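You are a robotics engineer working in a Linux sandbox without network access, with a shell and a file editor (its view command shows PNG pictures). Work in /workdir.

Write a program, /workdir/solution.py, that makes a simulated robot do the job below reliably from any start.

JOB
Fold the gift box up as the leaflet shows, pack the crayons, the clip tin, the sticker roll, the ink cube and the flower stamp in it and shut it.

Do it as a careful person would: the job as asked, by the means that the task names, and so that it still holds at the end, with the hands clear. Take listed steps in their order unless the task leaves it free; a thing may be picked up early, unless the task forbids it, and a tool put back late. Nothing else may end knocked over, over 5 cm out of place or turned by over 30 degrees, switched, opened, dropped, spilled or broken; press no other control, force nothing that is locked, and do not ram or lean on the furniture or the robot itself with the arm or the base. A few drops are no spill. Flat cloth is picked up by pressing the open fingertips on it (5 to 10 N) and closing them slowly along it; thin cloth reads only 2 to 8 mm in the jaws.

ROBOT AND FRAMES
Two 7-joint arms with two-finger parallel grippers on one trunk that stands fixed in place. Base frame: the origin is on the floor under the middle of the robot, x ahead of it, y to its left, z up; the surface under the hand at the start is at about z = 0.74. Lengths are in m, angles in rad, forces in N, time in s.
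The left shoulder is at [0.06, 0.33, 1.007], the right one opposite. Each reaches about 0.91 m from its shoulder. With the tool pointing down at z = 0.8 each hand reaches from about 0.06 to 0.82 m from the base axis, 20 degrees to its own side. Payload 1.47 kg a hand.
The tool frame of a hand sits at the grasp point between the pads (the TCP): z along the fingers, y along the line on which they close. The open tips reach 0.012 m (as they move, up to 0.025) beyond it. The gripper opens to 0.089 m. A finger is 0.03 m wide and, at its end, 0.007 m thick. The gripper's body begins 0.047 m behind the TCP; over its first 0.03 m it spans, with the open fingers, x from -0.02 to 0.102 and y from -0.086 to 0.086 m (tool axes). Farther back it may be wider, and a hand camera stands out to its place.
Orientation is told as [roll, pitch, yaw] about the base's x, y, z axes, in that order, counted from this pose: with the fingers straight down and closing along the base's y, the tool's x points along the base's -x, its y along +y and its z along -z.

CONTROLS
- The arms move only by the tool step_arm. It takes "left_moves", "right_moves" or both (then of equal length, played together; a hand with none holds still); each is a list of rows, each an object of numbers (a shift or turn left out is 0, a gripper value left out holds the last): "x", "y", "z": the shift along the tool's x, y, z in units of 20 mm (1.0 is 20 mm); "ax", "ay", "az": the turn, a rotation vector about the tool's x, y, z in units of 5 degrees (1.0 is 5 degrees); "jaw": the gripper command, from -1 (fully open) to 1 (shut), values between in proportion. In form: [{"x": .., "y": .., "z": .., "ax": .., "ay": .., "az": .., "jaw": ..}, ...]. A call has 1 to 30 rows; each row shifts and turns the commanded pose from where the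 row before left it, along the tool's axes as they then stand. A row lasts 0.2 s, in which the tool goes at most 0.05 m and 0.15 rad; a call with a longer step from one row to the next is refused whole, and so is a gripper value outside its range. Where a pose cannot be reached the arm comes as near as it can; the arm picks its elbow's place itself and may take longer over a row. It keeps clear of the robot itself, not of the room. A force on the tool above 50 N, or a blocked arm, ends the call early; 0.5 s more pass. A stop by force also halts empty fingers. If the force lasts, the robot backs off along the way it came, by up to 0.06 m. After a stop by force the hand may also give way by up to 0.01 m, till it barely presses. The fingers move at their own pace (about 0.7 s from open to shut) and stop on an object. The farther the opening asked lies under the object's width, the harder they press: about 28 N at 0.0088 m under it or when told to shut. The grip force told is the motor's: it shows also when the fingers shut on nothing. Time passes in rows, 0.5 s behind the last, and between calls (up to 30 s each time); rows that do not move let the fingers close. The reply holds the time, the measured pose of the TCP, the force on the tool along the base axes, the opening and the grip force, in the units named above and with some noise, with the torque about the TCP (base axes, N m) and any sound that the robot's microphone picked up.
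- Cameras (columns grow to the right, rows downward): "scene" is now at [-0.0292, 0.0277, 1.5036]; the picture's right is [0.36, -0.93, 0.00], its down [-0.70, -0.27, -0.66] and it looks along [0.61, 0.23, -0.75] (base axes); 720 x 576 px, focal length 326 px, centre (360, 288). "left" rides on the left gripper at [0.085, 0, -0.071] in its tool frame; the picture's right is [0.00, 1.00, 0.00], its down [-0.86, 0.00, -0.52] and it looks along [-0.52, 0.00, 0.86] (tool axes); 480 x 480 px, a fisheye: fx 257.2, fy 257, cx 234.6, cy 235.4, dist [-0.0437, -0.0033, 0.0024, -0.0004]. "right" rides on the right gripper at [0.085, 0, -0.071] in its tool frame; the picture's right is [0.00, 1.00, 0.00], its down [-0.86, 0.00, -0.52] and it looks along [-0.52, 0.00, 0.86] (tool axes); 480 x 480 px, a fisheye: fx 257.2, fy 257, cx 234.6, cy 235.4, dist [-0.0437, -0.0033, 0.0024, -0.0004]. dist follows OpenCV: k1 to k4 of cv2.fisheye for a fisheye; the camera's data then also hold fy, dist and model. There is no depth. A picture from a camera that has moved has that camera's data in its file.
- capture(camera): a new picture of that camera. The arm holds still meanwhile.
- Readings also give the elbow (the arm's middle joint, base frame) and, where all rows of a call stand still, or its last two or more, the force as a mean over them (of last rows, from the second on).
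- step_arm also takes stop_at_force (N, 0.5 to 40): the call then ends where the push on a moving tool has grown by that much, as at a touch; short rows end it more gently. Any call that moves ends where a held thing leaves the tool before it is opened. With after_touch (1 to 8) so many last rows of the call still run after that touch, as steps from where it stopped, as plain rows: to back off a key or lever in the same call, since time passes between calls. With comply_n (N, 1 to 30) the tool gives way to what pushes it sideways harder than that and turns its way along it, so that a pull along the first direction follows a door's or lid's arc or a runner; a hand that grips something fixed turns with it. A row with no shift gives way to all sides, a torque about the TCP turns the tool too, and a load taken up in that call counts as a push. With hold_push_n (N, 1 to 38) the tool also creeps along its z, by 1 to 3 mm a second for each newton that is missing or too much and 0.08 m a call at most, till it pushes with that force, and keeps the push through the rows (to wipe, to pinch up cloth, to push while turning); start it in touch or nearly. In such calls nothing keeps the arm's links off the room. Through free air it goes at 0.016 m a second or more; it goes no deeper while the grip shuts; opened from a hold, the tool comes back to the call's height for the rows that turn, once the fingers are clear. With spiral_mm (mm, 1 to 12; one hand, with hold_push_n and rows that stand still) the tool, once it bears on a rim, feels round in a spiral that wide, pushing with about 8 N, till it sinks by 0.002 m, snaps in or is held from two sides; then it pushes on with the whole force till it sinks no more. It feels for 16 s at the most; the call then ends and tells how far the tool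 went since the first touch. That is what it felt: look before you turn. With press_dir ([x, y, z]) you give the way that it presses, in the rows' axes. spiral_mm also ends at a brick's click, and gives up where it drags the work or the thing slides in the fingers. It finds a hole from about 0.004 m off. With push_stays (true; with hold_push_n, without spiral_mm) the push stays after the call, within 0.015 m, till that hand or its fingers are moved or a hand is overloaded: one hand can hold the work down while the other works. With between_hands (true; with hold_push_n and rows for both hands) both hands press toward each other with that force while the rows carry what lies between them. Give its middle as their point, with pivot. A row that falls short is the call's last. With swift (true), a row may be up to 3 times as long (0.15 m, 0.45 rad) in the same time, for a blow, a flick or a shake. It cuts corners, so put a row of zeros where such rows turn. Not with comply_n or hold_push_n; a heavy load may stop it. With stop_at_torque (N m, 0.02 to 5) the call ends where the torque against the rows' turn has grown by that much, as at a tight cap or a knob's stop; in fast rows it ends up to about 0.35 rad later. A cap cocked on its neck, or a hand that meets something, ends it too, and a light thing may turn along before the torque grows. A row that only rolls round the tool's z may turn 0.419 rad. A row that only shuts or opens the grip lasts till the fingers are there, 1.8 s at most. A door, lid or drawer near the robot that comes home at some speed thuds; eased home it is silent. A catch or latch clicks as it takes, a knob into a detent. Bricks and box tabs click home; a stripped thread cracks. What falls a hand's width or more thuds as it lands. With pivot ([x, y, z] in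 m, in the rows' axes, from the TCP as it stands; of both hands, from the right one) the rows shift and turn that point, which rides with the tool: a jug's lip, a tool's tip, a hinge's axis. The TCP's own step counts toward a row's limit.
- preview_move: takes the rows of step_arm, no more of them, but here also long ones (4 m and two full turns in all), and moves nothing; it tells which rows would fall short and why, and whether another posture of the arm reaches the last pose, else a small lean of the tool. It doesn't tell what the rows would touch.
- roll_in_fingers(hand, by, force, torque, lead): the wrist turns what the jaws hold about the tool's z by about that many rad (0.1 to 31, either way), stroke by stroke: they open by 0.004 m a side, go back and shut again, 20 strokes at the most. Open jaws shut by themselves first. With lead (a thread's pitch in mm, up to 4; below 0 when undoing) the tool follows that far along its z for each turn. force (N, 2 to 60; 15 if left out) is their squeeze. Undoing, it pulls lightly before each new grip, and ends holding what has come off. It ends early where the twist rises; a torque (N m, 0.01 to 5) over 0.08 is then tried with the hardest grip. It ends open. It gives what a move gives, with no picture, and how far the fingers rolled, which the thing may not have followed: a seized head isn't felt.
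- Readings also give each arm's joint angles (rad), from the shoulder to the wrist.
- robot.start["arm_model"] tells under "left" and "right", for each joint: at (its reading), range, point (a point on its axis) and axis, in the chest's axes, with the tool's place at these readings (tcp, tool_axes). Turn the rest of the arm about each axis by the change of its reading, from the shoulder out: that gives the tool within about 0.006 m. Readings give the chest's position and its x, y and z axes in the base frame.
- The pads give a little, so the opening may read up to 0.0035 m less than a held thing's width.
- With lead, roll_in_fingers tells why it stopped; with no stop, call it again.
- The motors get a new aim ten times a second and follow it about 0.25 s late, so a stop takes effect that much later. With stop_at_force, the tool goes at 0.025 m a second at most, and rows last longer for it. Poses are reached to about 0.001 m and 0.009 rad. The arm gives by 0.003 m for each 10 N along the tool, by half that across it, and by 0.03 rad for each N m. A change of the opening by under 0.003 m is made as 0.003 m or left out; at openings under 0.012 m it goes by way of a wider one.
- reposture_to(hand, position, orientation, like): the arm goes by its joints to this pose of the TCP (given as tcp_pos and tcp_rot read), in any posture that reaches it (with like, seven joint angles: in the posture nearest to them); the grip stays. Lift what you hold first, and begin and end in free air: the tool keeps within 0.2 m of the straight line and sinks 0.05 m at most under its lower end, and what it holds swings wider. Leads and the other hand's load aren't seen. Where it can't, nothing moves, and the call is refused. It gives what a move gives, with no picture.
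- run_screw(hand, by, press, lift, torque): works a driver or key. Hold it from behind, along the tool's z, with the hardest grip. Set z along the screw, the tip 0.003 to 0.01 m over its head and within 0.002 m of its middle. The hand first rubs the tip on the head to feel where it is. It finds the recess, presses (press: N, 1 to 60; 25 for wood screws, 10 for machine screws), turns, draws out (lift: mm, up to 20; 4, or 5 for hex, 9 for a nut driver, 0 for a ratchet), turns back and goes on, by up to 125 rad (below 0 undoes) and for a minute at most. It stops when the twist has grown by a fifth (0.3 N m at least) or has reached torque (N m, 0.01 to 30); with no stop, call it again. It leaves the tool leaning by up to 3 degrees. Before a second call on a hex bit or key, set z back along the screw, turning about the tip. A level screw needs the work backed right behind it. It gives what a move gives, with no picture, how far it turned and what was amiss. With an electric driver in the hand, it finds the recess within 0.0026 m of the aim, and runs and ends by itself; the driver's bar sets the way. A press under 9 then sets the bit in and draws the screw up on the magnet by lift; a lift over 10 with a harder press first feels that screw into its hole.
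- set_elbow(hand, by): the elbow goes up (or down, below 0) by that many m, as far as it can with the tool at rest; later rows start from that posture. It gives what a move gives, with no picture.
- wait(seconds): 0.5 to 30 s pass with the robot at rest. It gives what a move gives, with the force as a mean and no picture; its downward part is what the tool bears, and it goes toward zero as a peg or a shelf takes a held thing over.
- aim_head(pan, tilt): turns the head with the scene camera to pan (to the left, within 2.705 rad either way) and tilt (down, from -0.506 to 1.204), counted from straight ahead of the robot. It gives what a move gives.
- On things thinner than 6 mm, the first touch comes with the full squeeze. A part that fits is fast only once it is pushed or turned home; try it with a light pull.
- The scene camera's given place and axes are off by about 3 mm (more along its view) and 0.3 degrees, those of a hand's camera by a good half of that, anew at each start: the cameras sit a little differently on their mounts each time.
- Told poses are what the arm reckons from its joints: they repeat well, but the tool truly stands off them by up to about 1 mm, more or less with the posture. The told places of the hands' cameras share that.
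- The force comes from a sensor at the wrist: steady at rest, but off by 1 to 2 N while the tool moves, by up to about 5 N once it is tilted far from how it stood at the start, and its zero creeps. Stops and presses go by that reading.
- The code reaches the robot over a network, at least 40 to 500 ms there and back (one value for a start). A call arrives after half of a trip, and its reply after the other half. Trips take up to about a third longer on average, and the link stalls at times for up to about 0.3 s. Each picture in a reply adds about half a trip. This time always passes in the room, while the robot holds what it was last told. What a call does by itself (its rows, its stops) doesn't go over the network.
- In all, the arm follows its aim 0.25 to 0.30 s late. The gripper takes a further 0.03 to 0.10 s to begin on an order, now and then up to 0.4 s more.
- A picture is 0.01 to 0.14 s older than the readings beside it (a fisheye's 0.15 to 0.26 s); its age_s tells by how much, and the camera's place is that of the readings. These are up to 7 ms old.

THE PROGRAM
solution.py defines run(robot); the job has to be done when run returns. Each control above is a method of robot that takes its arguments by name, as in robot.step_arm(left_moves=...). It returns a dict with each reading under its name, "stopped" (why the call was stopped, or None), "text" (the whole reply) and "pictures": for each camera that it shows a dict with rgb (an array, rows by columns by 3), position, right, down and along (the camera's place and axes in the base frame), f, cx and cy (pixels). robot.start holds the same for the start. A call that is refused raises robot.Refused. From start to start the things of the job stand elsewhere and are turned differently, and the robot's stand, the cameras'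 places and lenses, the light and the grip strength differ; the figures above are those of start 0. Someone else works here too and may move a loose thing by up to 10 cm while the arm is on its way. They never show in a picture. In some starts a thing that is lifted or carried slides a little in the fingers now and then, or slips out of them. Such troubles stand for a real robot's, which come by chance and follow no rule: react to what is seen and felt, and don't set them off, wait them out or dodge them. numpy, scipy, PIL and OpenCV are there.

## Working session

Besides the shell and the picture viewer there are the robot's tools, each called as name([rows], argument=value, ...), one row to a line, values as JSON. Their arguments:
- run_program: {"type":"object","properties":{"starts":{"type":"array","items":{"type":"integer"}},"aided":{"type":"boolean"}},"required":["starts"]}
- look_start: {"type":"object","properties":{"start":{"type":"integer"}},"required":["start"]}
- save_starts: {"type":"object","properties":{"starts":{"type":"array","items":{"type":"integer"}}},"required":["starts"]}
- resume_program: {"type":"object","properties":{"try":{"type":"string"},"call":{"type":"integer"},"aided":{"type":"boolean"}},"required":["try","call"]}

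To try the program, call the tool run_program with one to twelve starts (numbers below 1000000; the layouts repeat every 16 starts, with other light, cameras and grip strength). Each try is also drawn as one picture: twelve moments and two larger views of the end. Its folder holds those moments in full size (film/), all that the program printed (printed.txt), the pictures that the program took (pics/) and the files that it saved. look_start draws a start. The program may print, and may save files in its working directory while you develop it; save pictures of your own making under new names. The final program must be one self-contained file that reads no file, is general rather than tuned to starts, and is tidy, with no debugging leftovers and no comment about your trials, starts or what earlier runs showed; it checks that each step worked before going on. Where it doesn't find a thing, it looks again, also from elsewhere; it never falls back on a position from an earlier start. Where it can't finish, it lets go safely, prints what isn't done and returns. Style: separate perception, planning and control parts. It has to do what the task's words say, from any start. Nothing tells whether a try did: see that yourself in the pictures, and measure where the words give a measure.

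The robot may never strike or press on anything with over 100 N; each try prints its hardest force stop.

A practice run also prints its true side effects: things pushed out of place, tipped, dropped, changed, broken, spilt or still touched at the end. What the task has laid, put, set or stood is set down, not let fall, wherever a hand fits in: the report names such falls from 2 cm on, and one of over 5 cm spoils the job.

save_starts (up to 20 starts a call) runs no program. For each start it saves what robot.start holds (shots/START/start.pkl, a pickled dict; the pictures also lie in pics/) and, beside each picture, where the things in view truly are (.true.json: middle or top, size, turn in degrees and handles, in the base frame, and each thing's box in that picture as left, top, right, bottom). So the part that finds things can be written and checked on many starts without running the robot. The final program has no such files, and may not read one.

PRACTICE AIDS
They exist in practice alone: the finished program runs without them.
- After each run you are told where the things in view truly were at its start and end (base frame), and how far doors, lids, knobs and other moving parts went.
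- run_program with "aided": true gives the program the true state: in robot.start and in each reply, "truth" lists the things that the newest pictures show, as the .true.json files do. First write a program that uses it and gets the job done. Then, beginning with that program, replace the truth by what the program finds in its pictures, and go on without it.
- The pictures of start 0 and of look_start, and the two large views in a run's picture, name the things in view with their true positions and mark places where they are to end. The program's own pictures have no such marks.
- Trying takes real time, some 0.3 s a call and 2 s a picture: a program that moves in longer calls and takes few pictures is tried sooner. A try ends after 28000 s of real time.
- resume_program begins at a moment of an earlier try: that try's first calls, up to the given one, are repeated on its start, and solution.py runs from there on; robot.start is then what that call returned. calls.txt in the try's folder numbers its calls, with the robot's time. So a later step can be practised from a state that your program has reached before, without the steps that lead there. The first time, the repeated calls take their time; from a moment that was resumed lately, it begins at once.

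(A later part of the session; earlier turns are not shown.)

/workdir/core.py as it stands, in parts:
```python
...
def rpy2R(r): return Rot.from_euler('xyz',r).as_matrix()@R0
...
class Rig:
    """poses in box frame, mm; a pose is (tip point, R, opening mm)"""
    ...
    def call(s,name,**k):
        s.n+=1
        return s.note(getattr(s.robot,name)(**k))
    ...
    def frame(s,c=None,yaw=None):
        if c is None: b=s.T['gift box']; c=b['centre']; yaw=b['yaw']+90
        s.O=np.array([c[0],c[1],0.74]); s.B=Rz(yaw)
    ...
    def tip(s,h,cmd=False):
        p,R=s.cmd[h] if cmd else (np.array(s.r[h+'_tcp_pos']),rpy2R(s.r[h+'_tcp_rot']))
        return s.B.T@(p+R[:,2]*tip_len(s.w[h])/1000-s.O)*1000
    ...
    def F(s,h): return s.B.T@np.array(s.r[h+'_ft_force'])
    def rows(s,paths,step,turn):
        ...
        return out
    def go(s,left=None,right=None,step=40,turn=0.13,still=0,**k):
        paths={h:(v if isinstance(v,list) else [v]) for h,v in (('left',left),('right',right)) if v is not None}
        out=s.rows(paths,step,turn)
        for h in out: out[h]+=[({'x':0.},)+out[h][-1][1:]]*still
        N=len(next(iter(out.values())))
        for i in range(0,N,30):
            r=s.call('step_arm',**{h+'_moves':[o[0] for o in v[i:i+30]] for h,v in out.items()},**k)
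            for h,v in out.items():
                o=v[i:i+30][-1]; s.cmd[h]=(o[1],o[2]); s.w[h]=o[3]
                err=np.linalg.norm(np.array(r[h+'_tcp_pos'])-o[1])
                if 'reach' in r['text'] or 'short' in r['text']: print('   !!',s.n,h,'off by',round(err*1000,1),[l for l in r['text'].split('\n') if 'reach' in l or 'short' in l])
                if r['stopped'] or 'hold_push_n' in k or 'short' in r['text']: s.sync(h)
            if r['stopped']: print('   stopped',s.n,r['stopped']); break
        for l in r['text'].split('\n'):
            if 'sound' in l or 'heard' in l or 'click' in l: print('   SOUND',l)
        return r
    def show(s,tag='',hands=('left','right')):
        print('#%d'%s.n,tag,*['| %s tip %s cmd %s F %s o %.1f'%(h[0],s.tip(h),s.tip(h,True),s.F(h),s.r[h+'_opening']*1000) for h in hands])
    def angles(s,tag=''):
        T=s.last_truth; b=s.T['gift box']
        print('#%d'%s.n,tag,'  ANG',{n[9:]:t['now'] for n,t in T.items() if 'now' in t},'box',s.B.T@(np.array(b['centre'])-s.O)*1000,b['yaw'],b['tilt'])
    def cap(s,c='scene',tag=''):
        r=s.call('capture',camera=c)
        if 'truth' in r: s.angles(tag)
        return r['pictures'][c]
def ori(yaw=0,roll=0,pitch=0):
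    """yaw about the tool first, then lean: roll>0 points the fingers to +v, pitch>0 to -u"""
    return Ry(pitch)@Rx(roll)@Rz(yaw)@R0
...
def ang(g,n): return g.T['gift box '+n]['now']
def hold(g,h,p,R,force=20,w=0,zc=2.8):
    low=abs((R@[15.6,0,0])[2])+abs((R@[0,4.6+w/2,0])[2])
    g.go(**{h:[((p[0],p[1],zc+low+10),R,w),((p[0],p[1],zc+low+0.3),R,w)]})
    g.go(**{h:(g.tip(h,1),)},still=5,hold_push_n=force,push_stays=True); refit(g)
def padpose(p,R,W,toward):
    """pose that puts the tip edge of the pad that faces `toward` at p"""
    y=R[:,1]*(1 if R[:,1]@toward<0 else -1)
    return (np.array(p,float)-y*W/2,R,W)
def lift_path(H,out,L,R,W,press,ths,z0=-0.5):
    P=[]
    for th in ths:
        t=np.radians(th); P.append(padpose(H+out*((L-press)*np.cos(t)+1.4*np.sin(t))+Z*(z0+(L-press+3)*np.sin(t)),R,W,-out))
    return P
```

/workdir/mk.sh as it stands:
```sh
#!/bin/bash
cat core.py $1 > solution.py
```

View /workdir/tmp/s.png

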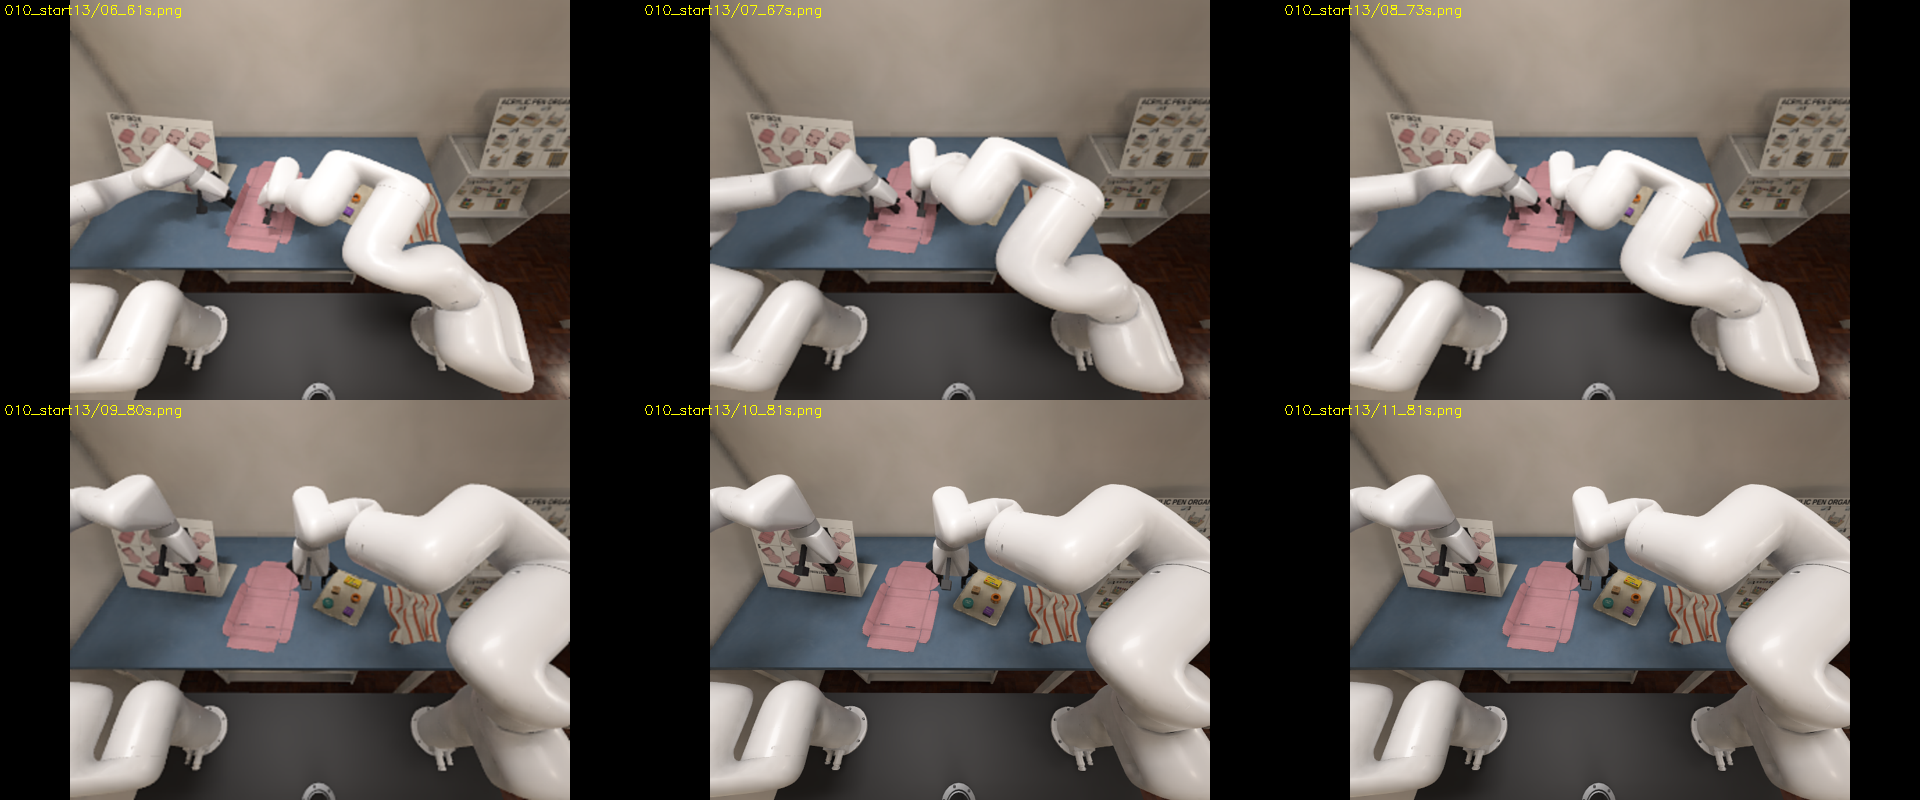

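```bash
cd /workdir; python3 - <<'E'
s=open('core.py').read()
s=s.replace("""        out=s.rows(paths,step,turn)
""","""        if ease:
            N=max(len(v) for v in paths.values())
            for h,v in paths.items():
                v=v+[v[-1]]*(N-len(v)); a=np.array(v[-2][0],float) if N>1 else s.tip(h,1); b=np.array(v[-1][0],float); d=np.linalg.norm(b-a)
                paths[h]=v[:-1]+[(b+(a-b)*min(f,k/max(d,1e-6)),)+tuple(v[-1][1:]) for k,f in ((25,.6),(11,.35),(4,.15),(1.5,.05))]+[v[-1]]
        out=s.rows(paths,step,turn)
""").replace("still=0,**k","still=0,ease=False,**k")
s=s.replace("g.go(**{h:[((p[0],p[1],zc+low+10),R,w),((p[0],p[1],zc+low+0.3),R,w)]})","g.go(**{h:((p[0],p[1],zc+low+0.3),R,w)},ease=True)")
open('core.py','w').write(s)
E
cat > e2.py <<'E'
def run(robot):
    g=Rig(robot); g.frame()
    for sg,h,o,press,name in ((1,'left','right',7,'left side'),(-1,'right','left',7,'right side')):
        out=np.array([0,sg,0.]); H=out*91.6; R=ori(0,-3.5*sg); W=60
        g.go(**{h:padpose(out*142+Z*70,R,W,-out),o:((0,-25*sg,70),ori(0,22*sg),0)})
        hold(g,o,(0,-25*sg),ori(0,22*sg),25)
        g.go(**{h:padpose(out*138-Z*0.3,R,W,-out)},ease=True)
        g.go(**{h:lift_path(H,out,43,R,W,press,[0])},step=3); g.show('pushed')
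        g.go(**{h:lift_path(H,out,43,R,W,press,np.arange(5,56,5))},step=10); g.show('lifted'); print(ang(g,name))
        g.go(**{h:[padpose(out*135+Z*35,R,W,-out),padpose(out*150+Z*50,R,W,-out)]}); print('rest',ang(g,name)); g.show()
        if ang(g,name)<10: continue
        R=ori(0,-30*sg)
        def at(th,r=33):
            t=np.radians(th); return (H+out*(r*np.cos(t)+4*np.sin(t)+2)+Z*max(3.5,1.4+r*np.sin(t)-4*np.cos(t)),R,0)
        g.go(**{h:[(out*160+Z*40,R,0),(out*150+Z*4,R,0)]},ease=True)
        for top,wt in (((90,0),(90,0),(90,30),(135,0),(150,0),(165,0),(178,0)) if sg>0 else ((170,0),)):
            g.go(**{h:[at(th) for th in np.arange(10,top+1,5)]},still=2); a=ang(g,name); F=g.F(h)
            if wt: g.call('wait',seconds=wt); print('after wait',ang(g,name),g.F(h))
            g.go(**{h:[at(th) for th in np.arange(top-10,9,-10)]}); print(top,'angle',a,'F',F,'rest',ang(g,name), 'law',0.6*(a-15))
        g.call('wait',seconds=20); g.cap(o)
        g.go(**{h:(out*170+Z*70,),o:((0,-20*sg,70),)}); g.angles()
    g.go(left=((0,200,200),ori(0,0)),right=((0,-200,200),ori(0,0))); g.cap('scene')
E
./mk.sh e2.py
```

```text
(no output)
```

run_program(starts=[13], aided=true)

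```text
start 13: the program ran to its end; ended at 169 s after 38 calls; force stops 0; side effects: none; picture: runs/011_start13/film.png
truly, at the start (base frame, m): gift box middle [0.464, 0.218, 0.741], turned -97.0 degrees; crayons middle [0.618, -0.143, 0.753], turned -122.0 degrees; gift box inside top [0.466, 0.218, 0.743], turned -97.0 degrees; clip tin middle [0.506, -0.033, 0.753], turned -108.0 degrees; sticker roll middle [0.53, -0.148, 0.753], turned -118.0 degrees; ink cube middle [0.464, -0.113, 0.753], turned -124.0 degrees; flower stamp middle [0.572, -0.068, 0.754], turned -110.0 degrees; gift box front wall middle [0.372, 0.229, 0.741], turned to -0.0 degrees (shut 90.0, open 0.0); gift box left side middle [0.477, 0.331, 0.741], turned to 0.0 degrees (shut 90.0, open 0.0); gift box wall top middle [0.347, 0.232, 0.741], turned to -0.0 degrees (shut 90.0, open 0.0); gift box back wall middle [0.557, 0.208, 0.741], turned to -0.0 degrees (shut 90.0, open 0.0); gift box inner wall middle [0.323, 0.234, 0.741], turned to 0.0 degrees (shut 90.0, open 0.0); gift box left front ear middle [0.382, 0.341, 0.741], turned to -0.0 degrees (shut 90.0, open 0.0); gift box right side middle [0.451, 0.106, 0.741], turned to 0.0 degrees (shut 90.0, open 0.0); gift box left back ear middle [0.569, 0.32, 0.741], turned to 0.0 degrees (shut 90.0, open 0.0); gift box right front ear middle [0.357, 0.117, 0.741], turned to -0.0 degrees (shut 90.0, open 0.0)
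truly, at the end (base frame, m): gift box middle [0.471, 0.235, 0.742], turned -98.0 degrees; crayons middle [0.618, -0.143, 0.753], turned -122.0 degrees; gift box inside top [0.473, 0.234, 0.743], turned -98.0 degrees; clip tin middle [0.506, -0.033, 0.753], turned -108.0 degrees; sticker roll middle [0.53, -0.148, 0.753], turned -118.0 degrees; ink cube middle [0.464, -0.113, 0.753], turned -124.0 degrees; flower stamp middle [0.572, -0.068, 0.754], turned -110.0 degrees; gift box left side middle [0.484, 0.326, 0.763], turned to 89.0 degrees (shut 90.0, open 0.0); gift box left front ear middle [0.397, 0.353, 0.763], turned to -35.7 degrees (shut 90.0, open 0.0); gift box left back ear middle [0.573, 0.328, 0.763], turned to -35.8 degrees (shut 90.0, open 0.0); gift box right side middle [0.456, 0.122, 0.742], turned to 0.8 degrees (shut 90.0, open 0.0); gift box right back ear middle [0.548, 0.11, 0.742], turned to 0.1 degrees (shut 90.0, open 0.0); gift box right front ear middle [0.362, 0.135, 0.742], turned to 0.1 degrees (shut 90.0, open 0.0); gift box leaflet middle [0.666, 0.606, 0.873], turned -98.0 degrees; cream goods tray middle [0.551, -0.108, 0.745], turned -118.0 degrees; gift box left lid wing middle [0.668, 0.312, 0.742], turned to 0.0 degrees (shut 90.0, open 0.0)
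truly, parts that move: gift box front wall turns from 90 (shut) to 0 (open) degrees: -0 at the start, -0 to 0.1 on the way, 0.1 at the end; gift box left side turns from 90 (shut) to 0 (open) degrees: 0 at the start, 0 to 159.4 on the way, 89 at the end; gift box wall top turns from 90 (shut) to 0 (open) degrees: -0 at the start, -0 to -0 on the way, -0 at the end; gift box back wall turns from 90 (shut) to 0 (open) degrees: -0 at the start, -0 to 0.2 on the way, 0.1 at the end; gift box inner wall turns from 90 (shut) to 0 (open) degrees: 0 at the start, 0 to 0 on the way, 0 at the end; gift box left front ear turns from 90 (shut) to 0 (open) degrees: -0 at the start, -73 to -0 on the way, -35.7 at the end; gift box right side turns from 90 (shut) to 0 (open) degrees: 0 at the start, 0 to 4.1 on the way, 0.8 at the end; gift box left back ear turns from 90 (shut) to 0 (open) degrees: 0 at the start, -73 to 0.1 on the way, -35.8 at the end
#5 pushed | l tip [  0.6 104.4   1.8] cmd [ 0.  97.7  1.3] F [ 0.4 10.4  1.1] o 61.9 | r tip [ -0.  -22.5   3.2] cmd [ -0.3 -23.4   3.2] F [-3.8 -8.  22.9] o 0.0
#6 lifted | l tip [ 0.7 88.5 34.3] cmd [ 0.  83.5 33.3] F [-0.6  8.5  4.1] o 61.9 | r tip [  0.1 -22.4   3.2] cmd [ -0.3 -23.4   3.2] F [-3.6 -7.7 22.8] o 0.0
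50.2
rest 21.7
#7  | l tip [  0.9 120.6  51.2] cmd [ -0.  120.1  51.8] F [-0.   0.1 -0.2] o 60.0 | r tip [  0.1 -22.3   3.2] cmd [ -0.3 -23.4   3.2] F [-3.3 -7.1 22.4] o 0.0
90 angle 88.9 F [ 1.2  3.3 -1.1] rest 19.5 law 44.34
90 angle 87.9 F [ 0.8  3.4 -1.8] rest 20.2 law 43.74
after wait 89.1 [1.1 2.9 0.1]
90 angle 88.3 F [1.1 3.2 0. ] rest 19.5 law 43.98
135 angle 130.0 F [-0.4  3.5  1. ] rest 26.6 law 69.0
150 angle 139.8 F [-1.1  6.2  4.4] rest 18.0 law 74.88000000000001
165 angle 148.2 F [-5.6  8.3 15.4] rest 73.9 law 79.91999999999999
178 angle 159.4 F [-5.   7.7 15.1] rest 89.0 law 86.64
#28    ANG {'left side': 88.9, 'right side': 0.1, 'left front ear': -35.7, 'left back ear': -35.8, 'front wall': 0.1, 'back wall': 0.1, 'wall top': -0.0, 'right back ear': 0.1, 'right front ear': 0.1} box [2.9 1.3 1. ] -97.0 0
#29    ANG {'right side': 0.1, 'left side': 88.9, 'front wall': 0.1, 'back wall': 0.0, 'left front ear': -35.7, 'left back ear': -35.8, 'wall top': -0.0, 'right front ear': 0.1, 'right back ear': 0.1} box [1.  0.1 1. ] -97.0 0
#34 pushed | l tip [ 0.7 21.   4.1] cmd [ 0.3 21.1  4. ] F [-5.1 -0.  26. ] o 0.0 | r tip [  -2.2 -102.3   -0.1] cmd [ -0.  -97.7   1.3] F [-13.1 -20.7  36.6] o 65.3
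   stopped 35 stopped in row 10 (right hand): the held thing left the tool; the commanded pose is now the measured one
#35 lifted | l tip [ 3.2 23.   3.8] cmd [ 0.3 21.1  4. ] F [-1.1  1.9 24.2] o 0.0 | r tip [ -1.4 -96.5   4.5] cmd [ -1.4 -96.5   4.5] F [ 0.1 -2.  -1.1] o 59.2
4.1
rest 0.8
#36  | l tip [ 3.2 22.5  3.7] cmd [ 0.3 21.1  4. ] F [-2.1  2.4 25.5] o 0.0 | r tip [   1.5 -118.8   53. ] cmd [   0.  -120.1   51.8] F [0.1 0.3 0. ] o 58.8
#38    ANG {'left side': 89.0, 'left front ear': -35.7, 'left back ear': -35.8, 'right side': 0.8, 'right back ear': 0.1, 'right front ear': 0.1, 'left lid wing': 0.0} box [ 0.4 11.1  2. ] -98.0 0
```

```bash
cd /workdir; cat > e4.py <<'E'
def run(robot):
    g=Rig(robot); g.frame((0,0),0); D=[]
    def rec(h): D.append((h,g.cmd[h],{k:v for k,v in g.r.items() if k.startswith(h)}))
    for h,P,R in (('left',(330,450),ori(0,0)),('left',(420,520),ori(40,-15)),('left',(760,100),ori(0,0,-20)),('right',(330,-20),ori(0,0)),('right',(420,30),ori(-60,15)),('right',(750,-100),ori(0,0,-20))):
        P=np.array([*P,0.]); low=abs((R@[15.6,0,0])[2])+abs((R@[0,4.6,0])[2])
        g.go(**{h:[(g.tip(h)*[1,1,0]+Z*150,),(P+Z*150,R,0),(P+Z*(low+1),R,0)]},ease=True)
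        for d in ((0,0,-3),(0,0,-8),(3,0,-8),(-3,0,-8),(0,3,-8),(0,-3,-8),(0,0,-4)):
            g.go(**{h:(P+Z*low+d,)},step=3,still=2); rec(h)
        g.go(**{h:(P+Z*150,)})
        if P[0]>700 and h=='left': g.go(left=((400,400,200),ori()))
    pickle.dump(D,open('comp.pkl','wb'))
E
./mk.sh e4.py
```

```text
(no output)
```

run_program(starts=[3])

```text
start 3: the program ran to its end; ended at 97 s after 55 calls; force stops 0; side effects: none; picture: runs/012_start3/film.png
truly, at the start (base frame, m): gift box middle [0.494, 0.227, 0.741], turned -86.0 degrees; crayons middle [0.5, -0.138, 0.753], turned -173.0 degrees; gift box inside top [0.495, 0.227, 0.743], turned -86.0 degrees; clip tin middle [0.515, 0.017, 0.753], turned -159.0 degrees; sticker roll middle [0.442, -0.073, 0.753], turned -169.0 degrees; ink cube middle [0.427, 0.0, 0.753], turned -175.0 degrees; flower stamp middle [0.53, -0.056, 0.754], turned -161.0 degrees; gift box left side middle [0.486, 0.34, 0.741], turned to 0.0 degrees (shut 90.0, open 0.0); gift box front wall middle [0.401, 0.221, 0.741], turned to -0.0 degrees (shut 90.0, open 0.0); gift box left front ear middle [0.391, 0.334, 0.741], turned to -0.0 degrees (shut 90.0, open 0.0); gift box wall top middle [0.376, 0.219, 0.741], turned to -0.0 degrees (shut 90.0, open 0.0); gift box inner wall middle [0.351, 0.218, 0.741], turned to 0.0 degrees (shut 90.0, open 0.0); gift box back wall middle [0.587, 0.233, 0.741], turned to -0.0 degrees (shut 90.0, open 0.0); gift box left back ear middle [0.579, 0.346, 0.741], turned to 0.0 degrees (shut 90.0, open 0.0); gift box right side middle [0.501, 0.114, 0.741], turned to 0.0 degrees (shut 90.0, open 0.0); gift box right front ear middle [0.406, 0.108, 0.741], turned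 to -0.0 degrees (shut 90.0, open 0.0)
truly, at the end (base frame, m): gift box middle [0.494, 0.227, 0.741], turned -86.0 degrees; crayons middle [0.501, -0.139, 0.753], turned -173.0 degrees; gift box inside top [0.495, 0.227, 0.743], turned -86.0 degrees; clip tin middle [0.516, 0.017, 0.753], turned -159.0 degrees; sticker roll middle [0.442, -0.074, 0.753], turned -169.0 degrees; ink cube middle [0.445, -0.016, 0.753], turned -152.0 degrees; flower stamp middle [0.53, -0.057, 0.754], turned -161.0 degrees; gift box left front ear middle [0.391, 0.334, 0.741], turned to -0.0 degrees (shut 90.0, open 0.0); gift box left side middle [0.486, 0.34, 0.741], turned to 0.0 degrees (shut 90.0, open 0.0); gift box front wall middle [0.401, 0.221, 0.741], turned to -0.0 degrees (shut 90.0, open 0.0); gift box wall top middle [0.376, 0.219, 0.741], turned to -0.0 degrees (shut 90.0, open 0.0); gift box left back ear middle [0.579, 0.346, 0.741], turned to 0.0 degrees (shut 90.0, open 0.0); gift box inner wall middle [0.351, 0.218, 0.741], turned to 0.0 degrees (shut 90.0, open 0.0); gift box right lid wing middle [0.684, 0.136, 0.741], turned to 0.0 degrees (shut 90.0, open 0.0); cream goods tray middle [0.486, -0.066, 0.745], turned -169.0 degrees; gift box right back ear middle [0.593, 0.12, 0.741], turned to 0.0 degrees (shut 90.0, open 0.0)
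truly, parts that move: gift box left side turns from 90 (shut) to 0 (open) degrees: 0 at the start, 0 to 0 on the way, 0 at the end; gift box front wall turns from 90 (shut) to 0 (open) degrees: -0 at the start, -0 to -0 on the way, -0 at the end; gift box left front ear turns from 90 (shut) to 0 (open) degrees: -0 at the start, -0 to -0 on the way, -0 at the end; gift box wall top turns from 90 (shut) to 0 (open) degrees: -0 at the start, -0 to -0 on the way, -0 at the end; gift box inner wall turns from 90 (shut) to 0 (open) degrees: 0 at the start, 0 to 0 on the way, 0 at the end; gift box back wall turns from 90 (shut) to 0 (open) degrees: -0 at the start, -0 to -0 on the way, -0 at the end; gift box left back ear turns from 90 (shut) to 0 (open) degrees: 0 at the start, 0 to 0 on the way, 0 at the end; gift box right side turns from 90 (shut) to 0 (open) degrees: 0 at the start, 0 to 0 on the way, 0 at the end
```

```bash
cd /workdir; cat > kin.py <<'E'
import numpy as np, pickle
from scipy.spatial.transform import Rotation as Rot
class Arm:
    def __init__(s,m,chest):
        s.q0=np.array(m['at']); s.lim=np.array(m['range']); s.P=np.array(m['point'])+chest; s.A=np.array(m['axis']); s.A/=np.linalg.norm(s.A,axis=1)[:,None]
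        s.tcp=np.array(m['tcp'])+chest; s.R=np.array(m['tool_axes']).T
    def fk(s,q):
        R=np.eye(3); t=np.zeros(3); P=[];A=[]
        for i in range(7):
            p=R@s.P[i]+t; a=R@s.A[i]; P.append(p);A.append(a)
            Q=Rot.from_rotvec(a*(q[i]-s.q0[i])).as_matrix(); R=Q@R; t=Q@(t-p)+p
        return R@s.tcp+t,R@s.R,np.array(P),np.array(A)
    def jac(s,q,at=None):
        p,R,P,A=s.fk(q); at=p if at is None else at
        return np.vstack([np.cross(A,at-P).T,A.T])
E
python3 - <<'E'
from kin import *; from lib0 import *; import glob
from scipy.optimize import nnls
np.set_printoptions(precision=2,suppress=True,linewidth=200)
d=sorted(glob.glob('runs/*'))[-1]; D=pickle.load(open(d+'/comp.pkl','rb'))
st=pickle.load(open('shots/3/start.pkl','rb'))
arms={h:Arm(st['arm_model'][h],np.array(st['chest position'])) for h in ('left','right')}
X=[];Y=[]
for h,(pc,Rc),r in D:
    q=np.array(r[h+'_joint angles']); J=arms[h].jac(q)
    w=np.r_[r[h+'_ft_force'],r[h+'_moment']]; tau=J.T@w
    dx=np.r_[np.array(r[h+'_tcp_pos'])-pc,0.15*Rot.from_matrix(rpy2R(r[h+'_tcp_rot'])@Rc.T).as_rotvec()]
    X.append(np.diag([1,1,1,.15,.15,.15])@J*tau); Y.append(dx)
    fk=arms[h].fk(q)[0]-r[h+'_tcp_pos']
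c,res=nnls(np.vstack(X),np.concatenate(Y)); print('K',1/np.maximum(c,1e-9),'fk err',fk*1000)
for (h,_,r),x,y in list(zip(D,X,Y))[::2]: print(h[0],np.array(r[h+'_ft_force']),y[:3]*1000,(x@c)[:3]*1000)
print(np.std(np.concatenate(Y)-np.vstack(X)@c)*1000)
E
```

```text
K [2.06e+03 4.88e+02 3.46e+02 1.00e+09 1.42e+02 5.19e+02 4.48e+01] fk err [-0.45  0.6   0.23]
l [-2.8 -0.4  9.6] [-0.1  -0.2   2.85] [ 0.83 -0.59  0.86]
l [-16.   -0.4  28.6] [-3.   -0.3   7.85] [ 0.16 -0.78  1.15]
l [-9.4 -5.6 26.1] [ 0.   -3.1   7.85] [ 2.26 -2.9   2.44]
l [-4.  -0.4 13.1] [ 0.1  -0.3   3.85] [ 1.09 -0.81  1.14]
l [-5.4 -1.6 17.1] [ 0.7  -0.7   7.57] [ 3.1  -2.05  3.88]
l [ 1.9 -1.7 14. ] [ 3.8  -0.6   7.57] [ 5.37 -3.25  5.16]
l [-5.6  2.3 17. ] [1.1  2.2  7.57] [ 2.12 -0.29  3.19]
l [-0.2  0.4  2.4] [ 0.23 -1.3   2.78] [ 0.65 -0.53  2.29]
l [-4.4  1.4  9. ] [-0.67 -2.1   7.68] [ 1.78 -2.99  8.16]
l [ 0.8 -2.9  7.7] [ 1.23 -4.9   7.98] [ 1.95 -6.29 10.49]
l [ 2.4 -1.   3.5] [ 1.03 -1.9   3.98] [ 1.52 -2.01  5.29]
r [-7.4 -8.5 26.3] [-0.1  -0.3   8.65] [1.2  1.37 3.67]
r [-1.6 -7.2 23.7] [ 2.9  -0.3   8.65] [3.48 0.08 3.85]
r [-5.7 -3.  22.7] [0.   2.7  8.65] [0.33 2.74 3.85]
r [-4.3 -5.6 17.7] [ 2.1  -1.4   7.59] [3.5  0.26 5.76]
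r [-13.3 -10.4  31.7] [-0.7  -1.4  12.49] [2.51 2.81 8.85]
r [ -9.1 -13.2  30.5] [ 2.2  -4.3  12.49] [ 6.43 -0.71  9.22]
r [-5.2 -6.  20. ] [ 2.2  -1.4   8.59] [3.47 0.72 6.42]
r [-5.3 -2.1 11.3] [ 0.33 -0.4   8.98] [ 3.7  -0.59  9.75]
r [4.2 0.1 7.6] [4.83 0.4  8.98] [ 4.78 -1.6  10.32]
r [-0.3  2.9  8.6] [2.03 3.3  8.98] [2.43 3.84 9.37]
1.7572039587316675
```

```bash
cd /workdir; ls; cat core.py; cat mk.sh; cat lib0.py; cat kin.py
```

```text
core.py
e1.py
e2.py
e3.py
e4.py
kin.py
last.sh
lib0.py
mk.sh
pics
runs
shots
solution.py
start0
tmp
tools_sheet.py
import numpy as np, cv2, pickle, json, time
from scipy.spatial.transform import Rotation as Rot
np.set_printoptions(precision=1,suppress=True,linewidth=200)
R0=np.diag([-1.,1.,-1.])
def rpy2R(r): return Rot.from_euler('xyz',r).as_matrix()@R0
def R2rpy(R): return Rot.from_matrix(R@R0.T).as_euler('xyz')
def Rx(d): return Rot.from_euler('x',d,degrees=True).as_matrix()
def Ry(d): return Rot.from_euler('y',d,degrees=True).as_matrix()
def Rz(d): return Rot.from_euler('z',d,degrees=True).as_matrix()
def jaw_for(w): return float(np.clip(1-2*w/89.,-1,1))
def tip_len(w):
    """mm from TCP to finger tips at opening w mm"""
    q=np.linspace(0,0.85,50); y=35+35.465*np.cos(q)-42.039*np.sin(q); z=35.465*np.sin(q)+42.039*np.cos(q)
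    return 12+float(np.interp(w,(2*(y-26))[::-1],z[::-1]))-42.039
class Rig:
    """poses in box frame, mm; a pose is (tip point, R, opening mm)"""
    def __init__(s,robot):
        s.robot=robot; s.r=robot.start; s.T={}; s.cmd={}; s.w={}
        s.O=np.array([0,0,0.74]); s.B=np.eye(3); s.note(s.r); s.n=0
        for h in ('left','right'): s.sync(h); s.w[h]=s.r[h+'_opening']*1000
    def note(s,r):
        if 'left_tcp_pos' in r: s.r=r
        tr=r.get('truth')
        if tr:
            if isinstance(tr,dict): tr=tr.get('things',tr)
            s.last_truth={t['name']:t for t in tr}
            s.T.update(s.last_truth)
        return r
    def call(s,name,**k):
        s.n+=1
        return s.note(getattr(s.robot,name)(**k))
    def sync(s,h): s.cmd[h]=(np.array(s.r[h+'_tcp_pos']),rpy2R(s.r[h+'_tcp_rot']))
    def frame(s,c=None,yaw=None):
        if c is None: b=s.T['gift box']; c=b['centre']; yaw=b['yaw']+90
        s.O=np.array([c[0],c[1],0.74]); s.B=Rz(yaw)
    def world(s,p,R,w):
        Rw=s.B@R; return s.O+s.B@np.array(p,float)/1000-Rw[:,2]*tip_len(w)/1000,Rw
    def tip(s,h,cmd=False):
        p,R=s.cmd[h] if cmd else (np.array(s.r[h+'_tcp_pos']),rpy2R(s.r[h+'_tcp_rot']))
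        return s.B.T@(p+R[:,2]*tip_len(s.w[h])/1000-s.O)*1000
    def R(s,h): return s.B.T@s.cmd[h][1]
    def F(s,h): return s.B.T@np.array(s.r[h+'_ft_force'])
    def rows(s,paths,step,turn):
        N=max(len(v) for v in paths.values()); out={h:[] for h in paths}; cur={h:(s.cmd[h][0],s.cmd[h][1],s.w[h]) for h in paths}
        for i in range(N):
            tg={}; n=1
            for h,v in paths.items():
                wp=v[min(i,len(v)-1)]; p0,Ra,w0=cur[h]
                R=wp[1] if len(wp)>1 and wp[1] is not None else s.B.T@Ra; w=wp[2] if len(wp)>2 else w0
                p,R=s.world(wp[0],R,w); rv=Rot.from_matrix(Ra.T@R).as_rotvec()
                tg[h]=(p,R,w,rv); n=max(n,int(np.ceil(max(np.linalg.norm(p-p0)/(step/1000),np.linalg.norm(rv)/turn)-1e-6)))
            for h in paths:
                p0,Ra,w0=cur[h]; p,R,w,rv=tg[h]
                a=p0+Ra[:,2]*tip_len(w0)/1000; b=p+R[:,2]*tip_len(w)/1000; pc,Rc=p0,Ra
                for k in range(1,n+1):
                    f=k/n; Rn=Ra@Rot.from_rotvec(rv*f).as_matrix(); wk=w0+(w-w0)*f
                    pn=a+(b-a)*f-Rn[:,2]*tip_len(wk)/1000
                    d=Rc.T@(pn-pc)/0.02; an=np.degrees(rv/n)/5
                    row=dict(zip(('x','y','z','ax','ay','az'),map(float,np.r_[d,an])))
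                    if w!=w0: row['jaw']=jaw_for(wk)
                    out[h].append((row,pn,Rn,wk)); pc,Rc=pn,Rn
                cur[h]=(p,R,w)
        return out
    def go(s,left=None,right=None,step=40,turn=0.13,still=0,ease=False,**k):
        paths={h:(v if isinstance(v,list) else [v]) for h,v in (('left',left),('right',right)) if v is not None}
        if ease:
            N=max(len(v) for v in paths.values())
            for h,v in paths.items():
                v=v+[v[-1]]*(N-len(v)); a=np.array(v[-2][0],float) if N>1 else s.tip(h,1); b=np.array(v[-1][0],float); d=np.linalg.norm(b-a)
                paths[h]=v[:-1]+[(b+(a-b)*min(f,k/max(d,1e-6)),)+tuple(v[-1][1:]) for k,f in ((25,.6),(11,.35),(4,.15),(1.5,.05))]+[v[-1]]
        out=s.rows(paths,step,turn)
        for h in out: out[h]+=[({'x':0.},)+out[h][-1][1:]]*still
        N=len(next(iter(out.values())))
        for i in range(0,N,30):
            r=s.call('step_arm',**{h+'_moves':[o[0] for o in v[i:i+30]] for h,v in out.items()},**k)
            for h,v in out.items():
                o=v[i:i+30][-1]; s.cmd[h]=(o[1],o[2]); s.w[h]=o[3]
                err=np.linalg.norm(np.array(r[h+'_tcp_pos'])-o[1])
                if 'reach' in r['text'] or 'short' in r['text']: print('   !!',s.n,h,'off by',round(err*1000,1),[l for l in r['text'].split('\n') if 'reach' in l or 'short' in l])
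                if r['stopped'] or 'hold_push_n' in k or 'short' in r['text']: s.sync(h)
            if r['stopped']: print('   stopped',s.n,r['stopped']); break
        for l in r['text'].split('\n'):
            if 'sound' in l or 'heard' in l or 'click' in l: print('   SOUND',l)
        return r
    def show(s,tag='',hands=('left','right')):
        print('#%d'%s.n,tag,*['| %s tip %s cmd %s F %s o %.1f'%(h[0],s.tip(h),s.tip(h,True),s.F(h),s.r[h+'_opening']*1000) for h in hands])
    def angles(s,tag=''):
        T=s.last_truth; b=s.T['gift box']
        print('#%d'%s.n,tag,'  ANG',{n[9:]:t['now'] for n,t in T.items() if 'now' in t},'box',s.B.T@(np.array(b['centre'])-s.O)*1000,b['yaw'],b['tilt'])
    def cap(s,c='scene',tag=''):
        r=s.call('capture',camera=c)
        if 'truth' in r: s.angles(tag)
        return r['pictures'][c]
def ori(yaw=0,roll=0,pitch=0):
    """yaw about the tool first, then lean: roll>0 points the fingers to +v, pitch>0 to -u"""
    return Ry(pitch)@Rx(roll)@Rz(yaw)@R0
def unit(a): return np.array([np.cos(np.radians(a)),np.sin(np.radians(a)),0.])
Z=np.array([0,0,1.])
PIV={'left side':(0,91.6),'right side':(0,-91.6),'front wall':(-71.6,0),'back wall':(71.6,0)}
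def refit(g):
    T=g.last_truth; b=T['gift box']; A=[(0,0)]; Bq=[b['centre'][:2]]; ang=[np.radians(b['yaw']+90)]
    for n,p in PIV.items():
        t=T.get('gift box '+n)
        if t: A.append(p); Bq.append(t['pivot'][:2])
    A=np.array(A)/1000; Bq=np.array(Bq); a=A-A.mean(0); q=Bq-Bq.mean(0)
    y=ang[0]
    if len(A)>2:
        y2=np.arctan2((a[:,0]*q[:,1]-a[:,1]*q[:,0]).sum(),(a*q).sum()); y=np.clip(y2,y-0.0087,y+0.0087)
    c=Bq.mean(0)-Rz(np.degrees(y))[:2,:2]@A.mean(0)
    g.frame(c,np.degrees(y))
def ang(g,n): return g.T['gift box '+n]['now']
def hold(g,h,p,R,force=20,w=0,zc=2.8):
    low=abs((R@[15.6,0,0])[2])+abs((R@[0,4.6+w/2,0])[2])
    g.go(**{h:((p[0],p[1],zc+low+0.3),R,w)},ease=True)
    g.go(**{h:(g.tip(h,1),)},still=5,hold_push_n=force,push_stays=True); refit(g)
def padpose(p,R,W,toward):
    """pose that puts the tip edge of the pad that faces `toward` at p"""
    y=R[:,1]*(1 if R[:,1]@toward<0 else -1)
    return (np.array(p,float)-y*W/2,R,W)
def lift_path(H,out,L,R,W,press,ths,z0=-0.5):
    P=[]
    for th in ths:
        t=np.radians(th); P.append(padpose(H+out*((L-press)*np.cos(t)+1.4*np.sin(t))+Z*(z0+(L-press+3)*np.sin(t)),R,W,-out))
    return P
#!/bin/bash
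cat core.py $1 > solution.py
import numpy as np, cv2, pickle, json, time
from scipy.spatial.transform import Rotation as Rot
R0=np.diag([-1.,1.,-1.])
def rpy2R(r): return Rot.from_euler('xyz',r).as_matrix()@R0
def R2rpy(R): return Rot.from_matrix(R@R0.T).as_euler('xyz')
def ray(cam,uv):
    uv=np.atleast_2d(np.asarray(uv,float))
    x=(uv[:,0]-cam['cx'])/cam['f']; y=(uv[:,1]-cam['cy'])/cam.get('fy',cam['f'])
    if cam.get('model')=='fisheye':
        rd=np.hypot(x,y); th=rd.copy(); k=cam['dist']
        for _ in range(8):
            t2=th*th; th=rd/(1+t2*(k[0]+t2*(k[1]+t2*(k[2]+t2*k[3]))))
        s=np.sin(th)/np.maximum(rd,1e-9); d=np.c_[x*s,y*s,np.cos(th)]
    else: d=np.c_[x,y,np.ones_like(x)]
    return d@np.array([cam['right'],cam['down'],cam['along']])
def onplane(cam,uv,z):
    d=ray(cam,uv); p=np.array(cam['position']); return p+d*((z-p[2])/d[:,2])[:,None]
def project(cam,P):
    P=np.asarray(P,float); sh=P.shape[:-1]
    q=(P.reshape(-1,3)-np.array(cam['position']))@np.array([cam['right'],cam['down'],cam['along']]).T
    if cam.get('model')=='fisheye':
        r=np.hypot(q[:,0],q[:,1]); th=np.arctan2(r,q[:,2]); k=cam['dist']; t2=th*th
        s=th*(1+t2*(k[0]+t2*(k[1]+t2*(k[2]+t2*k[3]))))/np.maximum(r,1e-9)
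    else: s=1/np.maximum(q[:,2],1e-6)
    return np.c_[cam['cx']+cam['f']*q[:,0]*s,cam['cy']+cam.get('fy',cam['f'])*q[:,1]*s].reshape(sh+(2,))
import numpy as np, pickle
from scipy.spatial.transform import Rotation as Rot
class Arm:
    def __init__(s,m,chest):
        s.q0=np.array(m['at']); s.lim=np.array(m['range']); s.P=np.array(m['point'])+chest; s.A=np.array(m['axis']); s.A/=np.linalg.norm(s.A,axis=1)[:,None]
        s.tcp=np.array(m['tcp'])+chest; s.R=np.array(m['tool_axes']).T
    def fk(s,q):
        R=np.eye(3); t=np.zeros(3); P=[];A=[]
        for i in range(7):
            p=R@s.P[i]+t; a=R@s.A[i]; P.append(p);A.append(a)
            Q=Rot.from_rotvec(a*(q[i]-s.q0[i])).as_matrix(); R=Q@R; t=Q@(t-p)+p
        return R@s.tcp+t,R@s.R,np.array(P),np.array(A)
    def jac(s,q,at=None):
        p,R,P,A=s.fk(q); at=p if at is None else at
        return np.vstack([np.cross(A,at-P).T,A.T])
```

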